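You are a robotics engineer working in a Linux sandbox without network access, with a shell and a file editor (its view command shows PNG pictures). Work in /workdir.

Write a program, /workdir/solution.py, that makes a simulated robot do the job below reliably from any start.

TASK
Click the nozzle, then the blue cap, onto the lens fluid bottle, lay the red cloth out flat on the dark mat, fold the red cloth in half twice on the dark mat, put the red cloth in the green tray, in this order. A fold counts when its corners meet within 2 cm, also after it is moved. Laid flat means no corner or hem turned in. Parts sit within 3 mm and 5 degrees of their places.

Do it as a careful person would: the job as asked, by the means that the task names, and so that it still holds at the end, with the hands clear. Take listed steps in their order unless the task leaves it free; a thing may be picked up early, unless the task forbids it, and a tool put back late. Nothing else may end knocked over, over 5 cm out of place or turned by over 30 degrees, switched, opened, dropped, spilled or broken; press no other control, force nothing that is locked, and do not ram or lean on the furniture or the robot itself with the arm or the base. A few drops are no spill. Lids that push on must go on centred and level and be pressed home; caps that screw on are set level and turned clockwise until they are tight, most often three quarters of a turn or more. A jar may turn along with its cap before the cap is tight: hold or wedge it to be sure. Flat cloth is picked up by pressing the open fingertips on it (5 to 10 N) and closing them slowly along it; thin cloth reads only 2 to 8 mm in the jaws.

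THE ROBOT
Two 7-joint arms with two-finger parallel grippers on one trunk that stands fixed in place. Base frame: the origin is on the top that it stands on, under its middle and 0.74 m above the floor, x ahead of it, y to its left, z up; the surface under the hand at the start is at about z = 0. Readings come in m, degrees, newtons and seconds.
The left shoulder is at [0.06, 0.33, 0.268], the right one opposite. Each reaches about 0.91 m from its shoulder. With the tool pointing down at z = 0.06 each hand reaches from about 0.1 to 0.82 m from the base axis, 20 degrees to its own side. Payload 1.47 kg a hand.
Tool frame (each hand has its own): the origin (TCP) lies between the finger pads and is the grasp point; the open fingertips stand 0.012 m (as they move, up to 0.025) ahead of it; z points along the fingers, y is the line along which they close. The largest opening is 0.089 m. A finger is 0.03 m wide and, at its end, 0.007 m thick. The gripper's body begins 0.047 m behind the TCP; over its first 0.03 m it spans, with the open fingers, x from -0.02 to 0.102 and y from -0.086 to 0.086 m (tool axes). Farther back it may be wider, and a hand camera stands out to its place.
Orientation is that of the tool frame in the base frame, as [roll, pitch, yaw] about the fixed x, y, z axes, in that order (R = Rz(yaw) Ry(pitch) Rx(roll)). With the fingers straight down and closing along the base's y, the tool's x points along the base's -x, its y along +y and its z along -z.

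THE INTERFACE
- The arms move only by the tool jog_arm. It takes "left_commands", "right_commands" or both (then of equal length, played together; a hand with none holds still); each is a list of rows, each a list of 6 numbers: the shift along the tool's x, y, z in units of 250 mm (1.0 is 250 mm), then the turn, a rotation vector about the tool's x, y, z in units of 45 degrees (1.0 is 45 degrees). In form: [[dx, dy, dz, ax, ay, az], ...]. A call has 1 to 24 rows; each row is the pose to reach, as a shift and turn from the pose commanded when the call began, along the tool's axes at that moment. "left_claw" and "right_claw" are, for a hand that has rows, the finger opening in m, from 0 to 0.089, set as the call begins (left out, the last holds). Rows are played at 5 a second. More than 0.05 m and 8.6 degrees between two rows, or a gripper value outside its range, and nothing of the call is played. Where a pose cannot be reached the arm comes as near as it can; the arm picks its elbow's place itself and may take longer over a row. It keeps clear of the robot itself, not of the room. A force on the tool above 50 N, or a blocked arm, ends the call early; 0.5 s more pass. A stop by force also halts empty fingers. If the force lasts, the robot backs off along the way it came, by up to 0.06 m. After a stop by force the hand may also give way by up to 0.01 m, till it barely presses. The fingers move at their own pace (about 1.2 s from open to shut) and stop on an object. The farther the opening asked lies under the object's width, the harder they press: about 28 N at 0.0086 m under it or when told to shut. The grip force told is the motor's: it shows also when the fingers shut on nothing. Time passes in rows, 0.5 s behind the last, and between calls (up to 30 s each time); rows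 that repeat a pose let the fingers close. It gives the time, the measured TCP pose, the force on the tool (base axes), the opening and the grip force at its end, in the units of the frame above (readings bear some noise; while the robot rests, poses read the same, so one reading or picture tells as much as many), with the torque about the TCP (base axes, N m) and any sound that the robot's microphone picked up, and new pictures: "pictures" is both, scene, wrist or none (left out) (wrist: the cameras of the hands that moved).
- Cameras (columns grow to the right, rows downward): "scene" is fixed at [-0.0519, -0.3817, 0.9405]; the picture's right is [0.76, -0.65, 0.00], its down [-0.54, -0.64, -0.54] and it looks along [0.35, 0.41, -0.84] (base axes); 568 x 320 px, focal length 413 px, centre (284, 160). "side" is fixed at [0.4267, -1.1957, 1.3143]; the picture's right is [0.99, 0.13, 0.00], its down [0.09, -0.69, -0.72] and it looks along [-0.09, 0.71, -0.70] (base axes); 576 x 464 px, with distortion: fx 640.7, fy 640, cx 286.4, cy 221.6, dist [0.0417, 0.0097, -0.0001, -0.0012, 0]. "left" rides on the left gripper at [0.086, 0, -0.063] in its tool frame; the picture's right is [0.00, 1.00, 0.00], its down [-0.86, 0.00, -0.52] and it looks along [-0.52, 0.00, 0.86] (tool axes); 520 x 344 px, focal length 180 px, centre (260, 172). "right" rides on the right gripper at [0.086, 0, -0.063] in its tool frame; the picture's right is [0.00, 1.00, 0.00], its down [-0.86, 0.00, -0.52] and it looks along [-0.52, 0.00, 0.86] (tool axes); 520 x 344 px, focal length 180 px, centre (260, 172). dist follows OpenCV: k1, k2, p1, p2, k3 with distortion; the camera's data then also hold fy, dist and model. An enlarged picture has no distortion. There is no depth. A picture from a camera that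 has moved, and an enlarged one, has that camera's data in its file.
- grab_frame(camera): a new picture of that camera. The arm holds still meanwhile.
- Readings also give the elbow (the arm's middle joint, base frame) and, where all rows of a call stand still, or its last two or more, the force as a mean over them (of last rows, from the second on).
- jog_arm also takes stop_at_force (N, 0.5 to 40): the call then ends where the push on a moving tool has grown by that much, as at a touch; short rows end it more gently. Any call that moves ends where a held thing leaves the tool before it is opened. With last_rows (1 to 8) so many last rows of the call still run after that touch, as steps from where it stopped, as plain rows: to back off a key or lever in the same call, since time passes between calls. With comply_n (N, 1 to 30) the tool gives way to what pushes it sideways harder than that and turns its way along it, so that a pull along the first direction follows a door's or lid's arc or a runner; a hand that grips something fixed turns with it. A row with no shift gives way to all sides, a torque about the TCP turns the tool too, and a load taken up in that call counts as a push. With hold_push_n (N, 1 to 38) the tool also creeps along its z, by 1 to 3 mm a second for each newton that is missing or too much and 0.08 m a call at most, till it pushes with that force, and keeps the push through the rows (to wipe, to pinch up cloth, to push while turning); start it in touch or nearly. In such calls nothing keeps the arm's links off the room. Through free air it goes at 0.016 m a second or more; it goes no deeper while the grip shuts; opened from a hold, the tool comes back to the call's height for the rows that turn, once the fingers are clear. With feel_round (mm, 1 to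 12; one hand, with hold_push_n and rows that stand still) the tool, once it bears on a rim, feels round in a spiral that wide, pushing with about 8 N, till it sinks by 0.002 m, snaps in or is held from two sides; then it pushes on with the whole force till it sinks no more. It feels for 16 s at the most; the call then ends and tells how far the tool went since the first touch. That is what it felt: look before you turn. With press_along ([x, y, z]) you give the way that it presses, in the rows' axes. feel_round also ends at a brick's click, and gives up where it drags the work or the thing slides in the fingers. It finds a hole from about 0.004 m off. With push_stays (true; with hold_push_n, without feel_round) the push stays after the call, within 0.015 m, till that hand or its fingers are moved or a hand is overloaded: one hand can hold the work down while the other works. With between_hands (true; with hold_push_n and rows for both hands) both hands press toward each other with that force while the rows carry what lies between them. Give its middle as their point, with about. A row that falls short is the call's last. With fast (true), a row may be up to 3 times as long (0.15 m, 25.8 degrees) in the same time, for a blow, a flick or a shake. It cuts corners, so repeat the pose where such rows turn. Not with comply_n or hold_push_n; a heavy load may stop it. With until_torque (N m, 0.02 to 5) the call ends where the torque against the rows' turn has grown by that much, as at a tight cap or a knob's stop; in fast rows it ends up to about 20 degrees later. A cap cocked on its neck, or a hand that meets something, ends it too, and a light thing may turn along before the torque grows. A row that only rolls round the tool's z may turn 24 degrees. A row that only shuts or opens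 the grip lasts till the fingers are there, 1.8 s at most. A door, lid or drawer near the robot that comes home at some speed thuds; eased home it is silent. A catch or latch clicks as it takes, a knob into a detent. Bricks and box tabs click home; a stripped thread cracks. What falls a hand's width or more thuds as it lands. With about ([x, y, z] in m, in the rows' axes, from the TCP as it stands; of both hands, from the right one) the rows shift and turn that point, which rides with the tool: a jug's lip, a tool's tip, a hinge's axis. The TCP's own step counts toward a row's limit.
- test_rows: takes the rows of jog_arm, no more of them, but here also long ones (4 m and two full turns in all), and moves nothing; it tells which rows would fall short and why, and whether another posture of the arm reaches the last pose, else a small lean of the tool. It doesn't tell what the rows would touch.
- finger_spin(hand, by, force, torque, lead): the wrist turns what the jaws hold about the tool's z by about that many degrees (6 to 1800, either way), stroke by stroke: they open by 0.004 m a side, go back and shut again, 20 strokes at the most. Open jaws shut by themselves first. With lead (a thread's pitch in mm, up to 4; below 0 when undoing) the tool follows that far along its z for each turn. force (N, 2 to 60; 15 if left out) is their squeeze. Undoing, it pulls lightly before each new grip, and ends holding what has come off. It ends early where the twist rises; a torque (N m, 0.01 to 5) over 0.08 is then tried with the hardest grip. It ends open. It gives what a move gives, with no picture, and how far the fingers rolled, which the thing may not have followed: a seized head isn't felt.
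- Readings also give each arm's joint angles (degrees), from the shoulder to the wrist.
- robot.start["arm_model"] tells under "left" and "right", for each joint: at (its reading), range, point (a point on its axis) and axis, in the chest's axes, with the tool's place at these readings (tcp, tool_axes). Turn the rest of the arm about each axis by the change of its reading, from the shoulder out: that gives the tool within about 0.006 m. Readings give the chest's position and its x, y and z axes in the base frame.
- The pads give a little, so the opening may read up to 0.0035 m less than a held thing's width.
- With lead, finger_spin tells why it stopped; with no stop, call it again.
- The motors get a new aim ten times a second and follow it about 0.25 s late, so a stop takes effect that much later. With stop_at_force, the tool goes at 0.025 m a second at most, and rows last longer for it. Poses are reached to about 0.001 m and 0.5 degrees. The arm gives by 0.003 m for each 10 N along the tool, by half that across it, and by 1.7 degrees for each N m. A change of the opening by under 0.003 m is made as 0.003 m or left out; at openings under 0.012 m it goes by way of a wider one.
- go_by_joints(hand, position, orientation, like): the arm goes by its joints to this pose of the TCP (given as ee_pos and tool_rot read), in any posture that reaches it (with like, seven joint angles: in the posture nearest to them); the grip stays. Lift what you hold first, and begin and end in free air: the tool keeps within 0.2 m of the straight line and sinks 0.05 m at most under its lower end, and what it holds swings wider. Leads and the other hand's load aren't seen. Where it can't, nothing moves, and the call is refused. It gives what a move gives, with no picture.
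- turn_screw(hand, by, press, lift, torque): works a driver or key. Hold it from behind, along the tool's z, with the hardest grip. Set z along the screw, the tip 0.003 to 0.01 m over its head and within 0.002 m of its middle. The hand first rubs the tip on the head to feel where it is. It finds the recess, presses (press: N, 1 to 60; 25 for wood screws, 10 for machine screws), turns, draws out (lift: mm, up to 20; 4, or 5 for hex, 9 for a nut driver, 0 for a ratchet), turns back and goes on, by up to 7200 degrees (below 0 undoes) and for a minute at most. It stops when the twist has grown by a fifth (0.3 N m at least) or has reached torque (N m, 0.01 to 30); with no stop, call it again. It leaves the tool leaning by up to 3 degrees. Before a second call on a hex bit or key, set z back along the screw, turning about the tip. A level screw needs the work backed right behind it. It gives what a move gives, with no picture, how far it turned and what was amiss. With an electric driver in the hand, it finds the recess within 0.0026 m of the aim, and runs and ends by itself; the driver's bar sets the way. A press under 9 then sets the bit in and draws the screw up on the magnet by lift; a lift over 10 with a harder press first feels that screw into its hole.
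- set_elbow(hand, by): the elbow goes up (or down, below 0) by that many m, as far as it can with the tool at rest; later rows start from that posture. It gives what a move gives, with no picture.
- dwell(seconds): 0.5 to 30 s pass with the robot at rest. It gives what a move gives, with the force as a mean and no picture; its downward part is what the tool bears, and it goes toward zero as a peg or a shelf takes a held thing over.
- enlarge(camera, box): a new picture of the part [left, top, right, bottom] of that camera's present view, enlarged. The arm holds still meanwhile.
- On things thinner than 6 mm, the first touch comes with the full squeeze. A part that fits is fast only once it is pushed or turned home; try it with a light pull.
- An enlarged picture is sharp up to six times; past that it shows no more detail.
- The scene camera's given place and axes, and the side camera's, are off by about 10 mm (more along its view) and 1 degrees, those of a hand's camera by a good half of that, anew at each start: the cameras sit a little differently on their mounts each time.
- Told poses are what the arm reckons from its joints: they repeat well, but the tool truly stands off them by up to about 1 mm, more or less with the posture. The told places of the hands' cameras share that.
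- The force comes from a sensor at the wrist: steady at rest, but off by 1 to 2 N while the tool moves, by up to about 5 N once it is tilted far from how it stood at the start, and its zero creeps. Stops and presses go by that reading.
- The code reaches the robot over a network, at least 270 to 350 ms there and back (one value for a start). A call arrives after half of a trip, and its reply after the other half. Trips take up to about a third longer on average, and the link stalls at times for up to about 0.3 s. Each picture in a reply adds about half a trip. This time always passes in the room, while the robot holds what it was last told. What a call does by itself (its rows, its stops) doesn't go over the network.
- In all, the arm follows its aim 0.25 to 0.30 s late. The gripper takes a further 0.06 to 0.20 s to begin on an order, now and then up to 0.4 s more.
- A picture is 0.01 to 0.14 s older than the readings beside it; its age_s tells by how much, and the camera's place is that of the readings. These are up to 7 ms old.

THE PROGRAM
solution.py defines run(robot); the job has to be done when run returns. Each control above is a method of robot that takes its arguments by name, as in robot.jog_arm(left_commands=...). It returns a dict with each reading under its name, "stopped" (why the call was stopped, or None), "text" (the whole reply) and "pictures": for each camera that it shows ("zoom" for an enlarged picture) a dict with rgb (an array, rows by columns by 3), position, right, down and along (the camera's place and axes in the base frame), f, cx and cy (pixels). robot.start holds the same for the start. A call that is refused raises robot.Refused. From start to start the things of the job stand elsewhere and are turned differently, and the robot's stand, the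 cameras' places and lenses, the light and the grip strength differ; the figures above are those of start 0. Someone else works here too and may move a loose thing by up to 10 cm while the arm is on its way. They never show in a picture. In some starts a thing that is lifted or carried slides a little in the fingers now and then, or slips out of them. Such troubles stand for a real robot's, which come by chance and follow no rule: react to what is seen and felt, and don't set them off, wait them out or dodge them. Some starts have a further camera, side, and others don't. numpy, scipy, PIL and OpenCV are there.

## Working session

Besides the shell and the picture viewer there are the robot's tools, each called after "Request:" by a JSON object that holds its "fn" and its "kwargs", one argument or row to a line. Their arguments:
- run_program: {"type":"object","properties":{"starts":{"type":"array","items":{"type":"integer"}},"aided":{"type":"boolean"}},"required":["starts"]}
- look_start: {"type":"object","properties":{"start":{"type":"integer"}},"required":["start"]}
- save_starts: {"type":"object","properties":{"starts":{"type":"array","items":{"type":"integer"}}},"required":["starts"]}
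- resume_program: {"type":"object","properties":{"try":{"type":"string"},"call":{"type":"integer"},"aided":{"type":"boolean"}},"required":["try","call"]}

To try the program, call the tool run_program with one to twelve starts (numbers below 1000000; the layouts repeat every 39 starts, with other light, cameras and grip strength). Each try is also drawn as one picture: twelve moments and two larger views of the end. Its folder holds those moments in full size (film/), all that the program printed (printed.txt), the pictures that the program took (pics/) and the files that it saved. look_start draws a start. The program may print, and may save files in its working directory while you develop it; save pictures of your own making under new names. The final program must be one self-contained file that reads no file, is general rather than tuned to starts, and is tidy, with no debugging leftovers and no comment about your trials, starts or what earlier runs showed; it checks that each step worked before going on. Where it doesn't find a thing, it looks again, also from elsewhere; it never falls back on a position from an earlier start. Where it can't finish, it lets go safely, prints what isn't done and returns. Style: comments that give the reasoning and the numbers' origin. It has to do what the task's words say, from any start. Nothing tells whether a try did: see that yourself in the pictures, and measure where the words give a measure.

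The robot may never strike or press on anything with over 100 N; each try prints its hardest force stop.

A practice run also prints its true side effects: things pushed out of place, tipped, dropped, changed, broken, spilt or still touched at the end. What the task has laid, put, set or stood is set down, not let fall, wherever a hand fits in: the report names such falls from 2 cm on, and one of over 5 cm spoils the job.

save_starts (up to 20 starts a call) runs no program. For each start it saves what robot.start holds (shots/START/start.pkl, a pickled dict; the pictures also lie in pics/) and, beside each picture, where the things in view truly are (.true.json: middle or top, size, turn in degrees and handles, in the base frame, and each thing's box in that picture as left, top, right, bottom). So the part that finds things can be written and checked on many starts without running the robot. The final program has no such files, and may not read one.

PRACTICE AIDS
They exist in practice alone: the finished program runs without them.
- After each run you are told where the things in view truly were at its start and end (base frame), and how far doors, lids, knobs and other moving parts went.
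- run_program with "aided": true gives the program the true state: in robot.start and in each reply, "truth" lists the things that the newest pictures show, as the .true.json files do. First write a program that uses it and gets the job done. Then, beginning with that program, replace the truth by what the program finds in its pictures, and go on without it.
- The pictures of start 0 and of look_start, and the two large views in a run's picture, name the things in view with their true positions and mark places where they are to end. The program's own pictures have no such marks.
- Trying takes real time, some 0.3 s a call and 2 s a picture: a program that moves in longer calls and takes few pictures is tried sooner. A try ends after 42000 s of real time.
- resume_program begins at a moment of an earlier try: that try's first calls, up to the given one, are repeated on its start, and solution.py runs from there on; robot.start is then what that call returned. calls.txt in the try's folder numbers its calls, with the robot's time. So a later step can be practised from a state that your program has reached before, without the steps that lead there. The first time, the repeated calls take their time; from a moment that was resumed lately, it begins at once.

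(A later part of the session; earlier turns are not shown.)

```bash
cd /workdir && cat build.sh && wc -l dev/*.py
```

```text
#!/bin/sh
cd /workdir; f=""; for p in "$@"; do f="$f dev/$p.py"; done; cat $f > solution.py; python3 -m py_compile solution.py
    37 dev/aid.py
    13 dev/aid2.py
    26 dev/aid3.py
   327 dev/assemble.py
   122 dev/bench.py
   184 dev/cloth.py
   176 dev/cloth_v2.py
   133 dev/clothsee.py
    40 dev/devtools.py
    23 dev/e1.py
    24 dev/e2.py
    24 dev/e3.py
    18 dev/e4.py
   302 dev/flatten.py
   284 dev/flatten_v2.py
   193 dev/fold.py
    86 dev/fold2x.py
   173 dev/fold_v2.py
    92 dev/lib0.py
   215 dev/motion.py
   410 dev/old_cloth.py
    34 dev/r10.py
    17 dev/r11.py
    46 dev/r12.py
     9 dev/r13.py
    26 dev/r14.py
    57 dev/r15.py
    48 dev/r16.py
     3 dev/r6.py
     9 dev/r7.py
    27 dev/r8.py
    43 dev/r9.py
    21 dev/res.py
    75 dev/space.py
   137 dev/things.py
   221 dev/vision.py
    37 dev/x1.py
    18 dev/x2.py
    34 dev/x3.py
    56 dev/x4.py
   133 dev/x5.py
   110 dev/x6.py
    69 dev/x7.py
    34 dev/xbase.py
  4166 total
```

```bash
cd /workdir && cat dev/motion.py dev/vision.py dev/space.py
```

```text
import collections
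import itertools

import cv2
import numpy as np
from scipy import ndimage, optimize
from scipy.spatial.transform import Rotation

HANDS = ("left", "right")
OTHER = {"left": "right", "right": "left"}
SHOULDER = {"left": np.array([0.06, 0.33, 0.268]), "right": np.array([0.06, -0.33, 0.268])}
ROW_TIME = 0.2      # rows are played at 5 a second
MAX_ROWS = 24       # rows in one call
OPEN = 0.089        # largest opening of the jaws


class Failed(Exception):
    """A step did not work; the message says which."""


def unit(v):
    v = np.asarray(v, float)
    return v / max(np.linalg.norm(v), 1e-12)


def dist(a, b):
    return float(np.linalg.norm(np.subtract(a, b)))


def azimuth(v):
    return float(np.degrees(np.arctan2(v[1], v[0])))


def heading(degrees):
    return np.array([np.cos(np.radians(degrees)), np.sin(np.radians(degrees))])


def left_of(v):
    return np.array([-v[1], v[0]])


def wrap(degrees, period=360.0):
    return (degrees + period / 2) % period - period / 2


class Pose:
    """A pose of the tool: the TCP, the azimuth of the camera's side (yaw), and a lean.

    The yaw is not wrapped, so it also says which way round the wrist has to turn. The lean is a
    level vector, in degrees, toward which the fingers point away from straight down.
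    """

    def __init__(self, xy, z, yaw, lean=(0.0, 0.0)):
        self.p = np.array([xy[0], xy[1], z], float)
        self.yaw = float(yaw)
        self.lean = np.array(lean, float)

    @property
    def xy(self):
        return self.p[:2]

    @property
    def z(self):
        return self.p[2]

    @property
    def R(self):
        tip = Rotation.from_rotvec([self.lean[1], -self.lean[0], 0.0], degrees=True)
        return (tip * Rotation.from_euler("xyz", [180, 0, self.yaw], degrees=True)).as_matrix()

    @staticmethod
    def from_matrix(p, R, yaw_near):
        lean = unit(R[:2, 2]) * np.degrees(np.arccos(np.clip(-R[2, 2], -1, 1)))
        upright = Rotation.from_rotvec([-lean[1], lean[0], 0.0], degrees=True).as_matrix() @ R
        return Pose(p, p[2], yaw_near + wrap(azimuth(upright[:, 0]) - yaw_near), lean)

    def but(self, xy=None, z=None, yaw=None, lean=None):
        return Pose(self.xy if xy is None else xy, self.z if z is None else z,
                    self.yaw if yaw is None else yaw, self.lean if lean is None else lean)

    def toward(self, other, t):
        p = self.p + (other.p - self.p) * t
        return Pose(p, p[2], self.yaw + (other.yaw - self.yaw) * t,
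                    self.lean + (other.lean - self.lean) * t)


def arm_azimuth(hand, xy):
    return azimuth(np.asarray(xy)[:2] - SHOULDER[hand][:2])


def arm_radius(hand, xy):
    return dist(np.asarray(xy)[:2], SHOULDER[hand][:2])


def wrist_yaw(hand, xy, yaw, period=360.0):
    """The equal of this yaw that leaves the last joint nearest the middle of its range."""
    middle = arm_azimuth(hand, xy)
    return middle + wrap(yaw - middle, period)


def stretch(hand, pose):
    """Distance from shoulder to wrist centre (arm model: 0.247 m up the tool, 0.076 m inward)."""
    along = pose.R[:, 2]
    flange = pose.p - 0.247 * along - SHOULDER[hand]
    return float(np.linalg.norm(flange - 0.076 * unit(flange - along * (flange @ along))))


def within_reach(hand, pose):
    """The pose, leant outward or inward as far as the arm needs.

    By the arm model the wrist can be 0.135 to 0.649 m from the shoulder; these limits leave some bend.
    """
    outward = heading(arm_azimuth(hand, pose.xy)) * (1 if stretch(hand, pose) > 0.4 else -1)
    for lean in range(0, 70, 2):
        leant = pose.but(lean=pose.lean + outward * lean)
        if 0.155 < stretch(hand, leant) < 0.62:
            break
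    return leant


class Arms:
    """The robot's two arms, moved in base coordinates."""

    def __init__(self, robot):
        self.robot = robot
        self.reading = robot.start
        self.aim = {hand: self.measured(hand) for hand in HANDS}
        self.pushed = set()
        self.snaps = 0

    def note(self, reply):
        if "left_ee_pos" in reply:
            self.reading = reply
            self.snaps += reply["text"].count("snap")
        return reply

    def measured(self, hand):
        p = np.array(self.reading[hand + "_ee_pos"], float)
        R = Rotation.from_euler("xyz", self.reading[hand + "_tool_rot"], degrees=True).as_matrix()
        # The last joint tells which turn the wrist is on; the two arms are mirror images.
        joint = self.reading[hand + "_joint angles"][6]
        return Pose.from_matrix(p, R, arm_azimuth(hand, p) + (joint if hand == "left" else -joint))

    def opening(self, hand):
        return self.reading[hand + "_grip_width"]

    def force(self, hand):
        return np.array(self.reading[hand + "_contact_force"], float)

    def rows(self, hand, poses):
        p, R = self.aim[hand].p, self.aim[hand].R
        return [[*map(float, R.T @ (pose.p - p) / 0.25),
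                 *map(float, Rotation.from_matrix(R.T @ pose.R).as_rotvec(degrees=True) / 45)]
                for pose in poses]

    def play(self, paths, claw=None, **options):
        """Play equally long lists of poses, one a row. True if they were all reached."""
        for first in range(0, len(next(iter(paths.values()))), MAX_ROWS):
            call = dict(options)
            for hand, path in paths.items():
                call[hand + "_commands"] = self.rows(hand, path[first:first + MAX_ROWS])
                if claw is not None and first == 0:
                    call[hand + "_claw"] = float(claw[hand] if isinstance(claw, dict) else claw)
            reply = self.note(self.robot.jog_arm(**call))
            cut = bool(reply["stopped"]) or "out of reach" in reply["text"]
            for hand, path in paths.items():
                # A held push leaves the commanded pose deeper than the tool, by an untold amount;
                # the two agree again once the tool has been moved into free air.
                last = path[first:first + MAX_ROWS][-1]
                if "hold_push_n" in options:
                    self.pushed.add(hand)
                    last = self.measured(hand)
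                elif hand in self.pushed and last.z > self.aim[hand].z + 0.01:
                    self.pushed.remove(hand)
                    last = self.measured(hand)
                self.aim[hand] = self.measured(hand) if cut else last
            if cut:
                return False
        return True

    def move(self, goals, speed=0.22, turn=40.0, rest=0, **options):
        """Go through poses (a pose or a list for each hand) in straight lines, the hands in step."""
        goals = {hand: goal if isinstance(goal, list) else [goal] for hand, goal in goals.items()}
        paths = {hand: [self.aim[hand]] for hand in goals}
        for leg in zip(*goals.values()):
            starts = [path[-1] for path in paths.values()]
            seconds = max(max(dist(a.p, b.p) / speed, (abs(a.yaw - b.yaw) + dist(a.lean, b.lean)) / turn)
                          for a, b in zip(starts, leg))
            count = max(1, int(np.ceil(seconds / ROW_TIME)))
            for path, a, b in zip(paths.values(), starts, leg):
                path += [a.toward(b, step / count) for step in range(1, count + 1)]
        done = self.play({hand: path[1:] + path[-1:] * rest for hand, path in paths.items()}, **options)
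        if not done and "left the tool" in self.reading["text"] and all(len(goal) == 1 for goal in goals.values()):
            # The robot also says so when fingers merely come off a thing; the grips are checked afterwards.
            return self.move(goals, speed, turn, rest, **options)
        return done

    def swing(self, hand, pose):
        """Go through free air by the joints, to the posture with the elbow straight up.

        Left to themselves over many moves, the elbows wander outward until they meet a wall.
        """
        side = 1 if hand == "right" else -1
        bearing, radius = arm_azimuth(hand, pose.xy), arm_radius(hand, pose.xy)
        # Shoulder, elbow and wrist pitch need only be rough; these hold for a hand held high.
        like = [side * bearing, 170 * (radius - 0.47), 0, 195 - 190 * radius, 0, 75, side * (bearing - pose.yaw)]
        turn = Rotation.from_matrix(pose.R).as_euler("xyz", degrees=True)
        reply = self.note(self.robot.go_by_joints(hand=hand, position=pose.p.tolist(), orientation=turn.tolist(),
                                                  like=[float(angle) for angle in like]))
        self.aim[hand] = self.measured(hand)
        self.pushed.discard(hand)
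        return not reply["stopped"]

    def stay(self, hands, rows=1, **options):
        return self.play({hand: [self.aim[hand]] * rows for hand in hands}, **options)

CAMERA_IN_TOOL = np.array([0.086, 0.0, -0.063])


class Picture:
    """A picture and its camera; the mount's error (turn, then shift, in camera axes) is taken out."""

    def __init__(self, data, mount=np.zeros(6)):
        self.data = data
        self.rgb, self.blurred = data["rgb"], {}
        told = np.stack([data["right"], data["down"], data["along"]], axis=1).astype(float)
        told = Rotation.from_matrix(told).as_matrix()
        self.axes = told @ Rotation.from_rotvec(mount[:3]).as_matrix()
        self.position = np.asarray(data["position"], float) + told @ mount[3:]
        self.f = float(data["f"])
        # The told centre counts from the picture's edge, array indices from the first pixel's middle.
        self.centre = np.array([data["cx"], data["cy"]], float) - 0.5

    def project(self, points):
        local = (np.asarray(points, float) - self.position) @ self.axes
        return self.centre + self.f * local[..., :2] / np.maximum(local[..., 2:], 1e-4)

    def ray(self, pixels):
        flat = (np.asarray(pixels, float) - self.centre) / self.f
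        return np.concatenate([flat, np.ones_like(flat[..., :1])], axis=-1) @ self.axes.T

    def on_plane(self, pixels, z):
        """Where the rays of these pixels meet the level plane at height z (x and y)."""
        ray = self.ray(pixels)
        return self.position[:2] + ray[..., :2] * (z - self.position[2]) / ray[..., 2:]

    def shows(self, pixels, margin=1):
        height, width = self.rgb.shape[:2]
        return ((pixels[..., 0] >= margin) & (pixels[..., 0] <= width - 1 - margin)
                & (pixels[..., 1] >= margin) & (pixels[..., 1] <= height - 1 - margin))

    def clear_of_fingers(self, pixels):
        """False for the wedge low in a hand camera's view that the open fingers can cover."""
        flat = (pixels - self.centre) / self.f
        u, v = np.abs(flat[..., 0]), flat[..., 1]
        return (v < 0.19) | ((u < 0.33) & (v < 0.6))

    def sample(self, pixels):
        """Colours (floats) at these pixels; black outside the picture."""
        shape = pixels.shape[:-1]
        flat = pixels.reshape(-1, 2)
        planes = [ndimage.map_coordinates(self.rgb[..., k], [flat[:, 1], flat[:, 0]], order=1, output=float)
                  for k in range(3)]
        return np.stack(planes, axis=-1).reshape(*shape, 3)

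    def contrast(self, pixels, across, blur):
        """How much the colours to both sides of a grid of pixels differ, as a ratio (so shade matters little)."""
        blur = round(max(blur, 1.0) * 2) / 2
        if blur not in self.blurred:
            self.blurred[blur] = cv2.GaussianBlur(np.log(self.rgb.astype(np.float32) + 12), (0, 0), blur)
        a, b = (cv2.remap(self.blurred[blur], (pixels + side * across).astype(np.float32), None, cv2.INTER_LINEAR,
                          borderMode=cv2.BORDER_REPLICATE) for side in (-1, 1))
        return np.linalg.norm(a - b, axis=-1)


def at_height(xy, z):
    xy = np.asarray(xy, float)
    return np.concatenate([xy, np.full_like(xy[..., :1], z)], axis=-1)


class Plan:
    """A picture redrawn as seen from straight above, for things at height z; columns run along x."""

    def __init__(self, picture, low, high, step, z=0.0):
        self.low, self.step = np.asarray(low, float), step
        x, y = np.meshgrid(np.arange(low[0], high[0], step), np.arange(low[1], high[1], step))
        pixels = picture.project(at_height(np.stack([x, y], axis=-1), z))
        self.seen = picture.shows(pixels) & picture.clear_of_fingers(pixels)
        self.rgb = cv2.remap(picture.rgb.astype(np.float32), pixels.astype(np.float32), None, cv2.INTER_LINEAR)

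    def place(self, cells):
        return self.low + np.asarray(cells, float) * self.step

    def cell(self, xy):
        return (np.asarray(xy, float) - self.low) / self.step

    def sample(self, grid):
        """Colours at a two-dimensional grid of places."""
        return cv2.remap(self.rgb, self.cell(grid).astype(np.float32), None, cv2.INTER_LINEAR)


def camera_over(hand, xy, height, yaw, lean=15.0):
    """The pose that puts the hand's camera over xy.

    The camera looks 31 degrees toward the fingers; with a lean of 15 degrees it sees about 29
    degrees to either side of straight down before the picture ends or the fingers begin.
    """
    pose = Pose(xy, height, wrist_yaw(hand, xy, yaw), heading(yaw) * lean)
    p = pose.p - pose.R @ CAMERA_IN_TOOL
    return pose.but(xy=p, z=p[2])


class Rectangle:
    """A rectangle on the table: its middle, the azimuth of its first axis and its two sizes."""

    def __init__(self, middle, yaw, size):
        self.middle, self.yaw, self.size = np.array(middle, float), float(yaw), np.array(size, float)
        self.axes = np.array([heading(yaw), heading(yaw + 90)])

    @staticmethod
    def around(points):
        middle, size, yaw = cv2.minAreaRect((np.asarray(points) * 1000).astype(np.float32))
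        quarter_turns = round(yaw / 90)
        return Rectangle(np.array(middle) / 1000, yaw - 90 * quarter_turns,
                         np.roll(size, quarter_turns) / 1000)

    def corners(self):
        """Counterclockwise."""
        return self.middle + np.array([[1, 1], [-1, 1], [-1, -1], [1, -1]]) * self.size / 2 @ self.axes

    def outside(self, xy):
        """How far a point lies outside (below 0: inside)."""
        over = np.abs((np.asarray(xy) - self.middle) @ self.axes.T) - self.size / 2
        return np.linalg.norm(np.maximum(over, 0), axis=-1) + np.minimum(over.max(axis=-1), 0)


def warmth(rgb):
    """Red against blue, free of brightness: about 0.1 on the wooden table, below 0 on the mat."""
    return (rgb[..., 0] - rgb[..., 2]) / (rgb.sum(axis=-1) + 10)


def greenness(rgb):
    return (rgb[..., 1] - np.maximum(rgb[..., 0], rgb[..., 2])) / (rgb.sum(axis=-1) + 10)


def redness(rgb):
    return (rgb[..., 0] - np.maximum(rgb[..., 1], rgb[..., 2])) / (rgb.sum(axis=-1) + 10)


def disc(radius):
    return cv2.getStructuringElement(cv2.MORPH_ELLIPSE, (2 * radius + 1, 2 * radius + 1))


def blobs(mask):
    """The connected parts of a mask, the largest first."""
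    count, labels, stats, _ = cv2.connectedComponentsWithStats(mask.astype(np.uint8), connectivity=4)
    for label in 1 + np.argsort(-stats[1:, cv2.CC_STAT_AREA]):
        yield labels == label


def outline(mask):
    contours, _ = cv2.findContours(mask.astype(np.uint8), cv2.RETR_EXTERNAL, cv2.CHAIN_APPROX_NONE)
    return max(contours, key=len)[:, 0].astype(float)


def find_mat(pictures):
    """The mat, roughly: the largest patch in front of the robot that is both dark and cool."""
    plans = [Plan(picture, (0.05, -0.35), (0.75, 0.65), 0.004) for picture in pictures]
    votes = np.zeros(plans[0].seen.shape)
    for plan in plans:
        rgb = cv2.GaussianBlur(plan.rgb, (0, 0), 1)
        plain = plan.seen & (greenness(rgb) < 0.05) & (redness(rgb) < 0.15)
        level = np.clip(128 + 500 * warmth(rgb), 0, 255).astype(np.uint8)
        cool = level <= cv2.threshold(level[plain], 0, 255, cv2.THRESH_OTSU)[0]
        dark = rgb.mean(axis=-1) < 1.8 * np.median(rgb.mean(axis=-1)[plain & cool])
        votes += np.where(plain & cool & dark, 1, -1) * plan.seen
    patch = next(blobs(cv2.morphologyEx((votes > 0).astype(np.uint8), cv2.MORPH_OPEN, disc(5))), None)
    if patch is None or patch.sum() * 0.004 ** 2 < 0.08:
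        return None
    return Rectangle.around(plans[0].place(outline(patch)))


def mat_edge_pixels(picture, mat, reach):
    """Pixels on the mat's four edges, searched up to `reach` to either side of where they should be."""
    corners, pixels, sides = mat.corners(), [], []
    offsets = np.arange(-reach - 0.008, reach + 0.008, 0.0005)
    for side in range(4):
        a, b = corners[side], corners[(side + 1) % 4]
        outward = -left_of(unit(b - a))
        for share in np.linspace(0.04, 0.96, 36):
            line = picture.project(at_height(a + (b - a) * share + offsets[:, None] * outward, 0.0))
            if not np.all(picture.shows(line, 3) & picture.clear_of_fingers(line)):
                continue
            rgb = picture.sample(line)
            inner, outer = rgb[:8].mean(axis=0), rgb[-8:].mean(axis=0)
            if not 0.08 < warmth(outer) - warmth(inner) < 0.3 or outer.sum() < 1.15 * inner.sum():
                continue
            # The edge is where the colour has gone half the way from the mat's to the table's.
            part = (rgb - inner) @ (outer - inner) / np.sum((outer - inner) ** 2)
            k = int(np.argmax(part > 0.5))
            if np.abs(rgb - inner - part[:, None] * (outer - inner)).max() > 0.2 * np.linalg.norm(outer - inner) \
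                    or part[k:].min() < 0.45 or k == 0:
                continue
            pixels.append(line[k - 1] + (line[k] - line[k - 1]) * (0.5 - part[k - 1]) / (part[k] - part[k - 1]))
            sides.append(side)
    return np.reshape(pixels, (-1, 2)), np.array(sides, int)


def calibrate(views, mat):
    """Fit both hand cameras' mount errors, and the mat, to the mat's edges in (hand, picture) views.

    Seen with the wrist turned different ways, the edges only agree when the mounts are right.
    Returns the mounts, the mat and the typical error in pixels.
    """
    def unpack(x):
        return {"left": x[:6], "right": x[6:12]}, Rectangle(x[12:14], np.degrees(x[14]), x[15:17])

    def residuals(x, edges):
        mounts, rectangle = unpack(x)
        # The mounts are told to be good to some 0.6 degrees and 6 mm.
        parts = [x[:12] / np.tile([0.01, 0.01, 0.01, 0.006, 0.006, 0.006], 2)]
        for (hand, data), (pixels, sides) in zip(views, edges):
            ends = Picture(data, mounts[hand]).project(at_height(rectangle.corners(), 0.0))
            along = np.roll(ends, -1, axis=0) - ends
            across = along[:, ::-1] * [1, -1] / np.linalg.norm(along, axis=1, keepdims=True)
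            parts.append(np.sum((pixels - ends[sides]) * across[sides], axis=1) / 0.4)
        return np.concatenate(parts)

    x = np.concatenate([np.zeros(12), mat.middle, [np.radians(mat.yaw)], mat.size])
    for reach in (0.025, 0.008, 0.003):
        mounts, mat = unpack(x)
        edges = [mat_edge_pixels(Picture(data, mounts[hand]), mat, reach) for hand, data in views]
        fit = optimize.least_squares(residuals, x, args=(edges,), loss="soft_l1", x_scale=0.01)
        x = fit.x
    mounts, mat = unpack(x)
    return mounts, mat, float(np.median(np.abs(fit.fun[12:])) * 0.4) if len(fit.fun) > 150 else np.inf


def body(hand, pose):
    """Balls (x, y, z, radius) that cover the arm at this pose, with its elbow up.

    The hand's sizes are those told for the gripper and its camera; upper arm (0.298 m) and forearm
    (0.351 m) come from the arm model.
    """
    R, shoulder = pose.R, SHOULDER[hand]
    own = np.array([[0, 0, 0.005, 0.025], [0, 0.055, -0.055, 0.032], [0, -0.055, -0.055, 0.032],
                    [0.075, 0.025, -0.075, 0.035], [0.075, -0.025, -0.075, 0.035],
                    [0, 0, -0.09, 0.05], [0, 0, -0.14, 0.05], [0, 0, -0.19, 0.05], [0, 0, -0.25, 0.055]])
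    flange = pose.p - 0.247 * R[:, 2] - shoulder
    wrist = flange - 0.076 * unit(flange - R[:, 2] * (flange @ R[:, 2]))
    span = np.linalg.norm(wrist)
    along = (0.298 ** 2 - 0.351 ** 2 + span ** 2) / (2 * span)
    up = unit(np.array([0, 0, span ** 2]) - wrist * wrist[2])
    elbow = wrist / span * along + up * np.sqrt(max(0.298 ** 2 - along ** 2, 0))
    links = np.vstack([np.linspace(wrist, elbow, 7), np.linspace(elbow, 0 * elbow, 6)[1:]]) + shoulder
    return np.vstack([np.c_[pose.p + own[:, :3] @ R.T, own[:, 3]], np.c_[links, np.full(len(links), 0.06)]])


def gap(balls, others):
    between = np.linalg.norm(balls[:, None, :3] - others[None, :, :3], axis=2)
    return float((between - balls[:, None, 3] - others[None, :, 3]).min())


def post(xy, height, radius):
    return np.array([[xy[0], xy[1], z, radius] for z in np.arange(0, height + 0.001, radius)])


class Room:
    """What is known of the table: the mat, the tray and the places of the small things."""

    def __init__(self):
        self.mat = self.tray = None
        self.things = {}

    def rim(self):
        """Balls that cover the tray's rim."""
        corners = self.tray.corners()
        points = np.linspace(corners, np.roll(corners, 1, axis=0), 12).reshape(-1, 2)
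        return np.c_[points, np.full((len(points), 2), TRAY_HEIGHT / 2)]

    def before_wall(self, balls):
        """A wall stands 10 cm behind the mat, and further right a window sill juts out to 6 cm."""
        free = np.where(balls[:, 1] - balls[:, 3] < self.mat.middle[1] - 0.1, 0.055, 0.085)
        return float((self.mat.middle[0] + self.mat.size[0] / 2 + free - balls[:, 0] - balls[:, 3]).min())

    def off_wall(self, hand, pose):
        """The pose, leant back about the fingertips as far as the arm's reach and the wall ask for."""
        for lean in range(0, 36, 3):
            leant = within_reach(hand, pose.but(lean=pose.lean + (lean, 0)))
            leant = leant.but(xy=pose.xy - FINGERTIP * (leant.R - pose.R)[:2, 2])
            if self.before_wall(body(hand, leant)) > 0.003:
                break
        return leant

    def arm_room(self, hand, pose):
        """How far, in m, an arm at this pose is from the ends of its joints, the wall and the robot's posts."""
        own = body(hand, pose)
        return min(0.645 - stretch(hand, pose), stretch(hand, pose) - 0.138,
                   (168 - abs(pose.yaw - arm_azimuth(hand, pose.xy))) / 1000, self.before_wall(own),
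                   gap(own[:9], np.vstack([post((0, 0), 0.3, 0.035), post(SHOULDER[hand], 0.27, 0.065)])))

    def margin(self, poses):
        """The least room, in m, that hands at work on the cloth have at these poses; below 0 they can't be there."""
        balls = {hand: body(hand, pose) for hand, pose in poses.items()}
        room = [gap(*balls.values())] if len(balls) == 2 else []
        for hand, pose in poses.items():
            room += [self.arm_room(hand, pose), arm_radius(hand, pose.xy) - 0.15,
                     gap(balls[hand], post(self.things["bottle"], 0.08, 0.026)) - 0.01]
            if pose.z < 0.055:
                room += [abs(self.tray.outside(pose.xy)) - 0.025, gap(balls[hand][1:9], self.rim())]
        return min(room)
```

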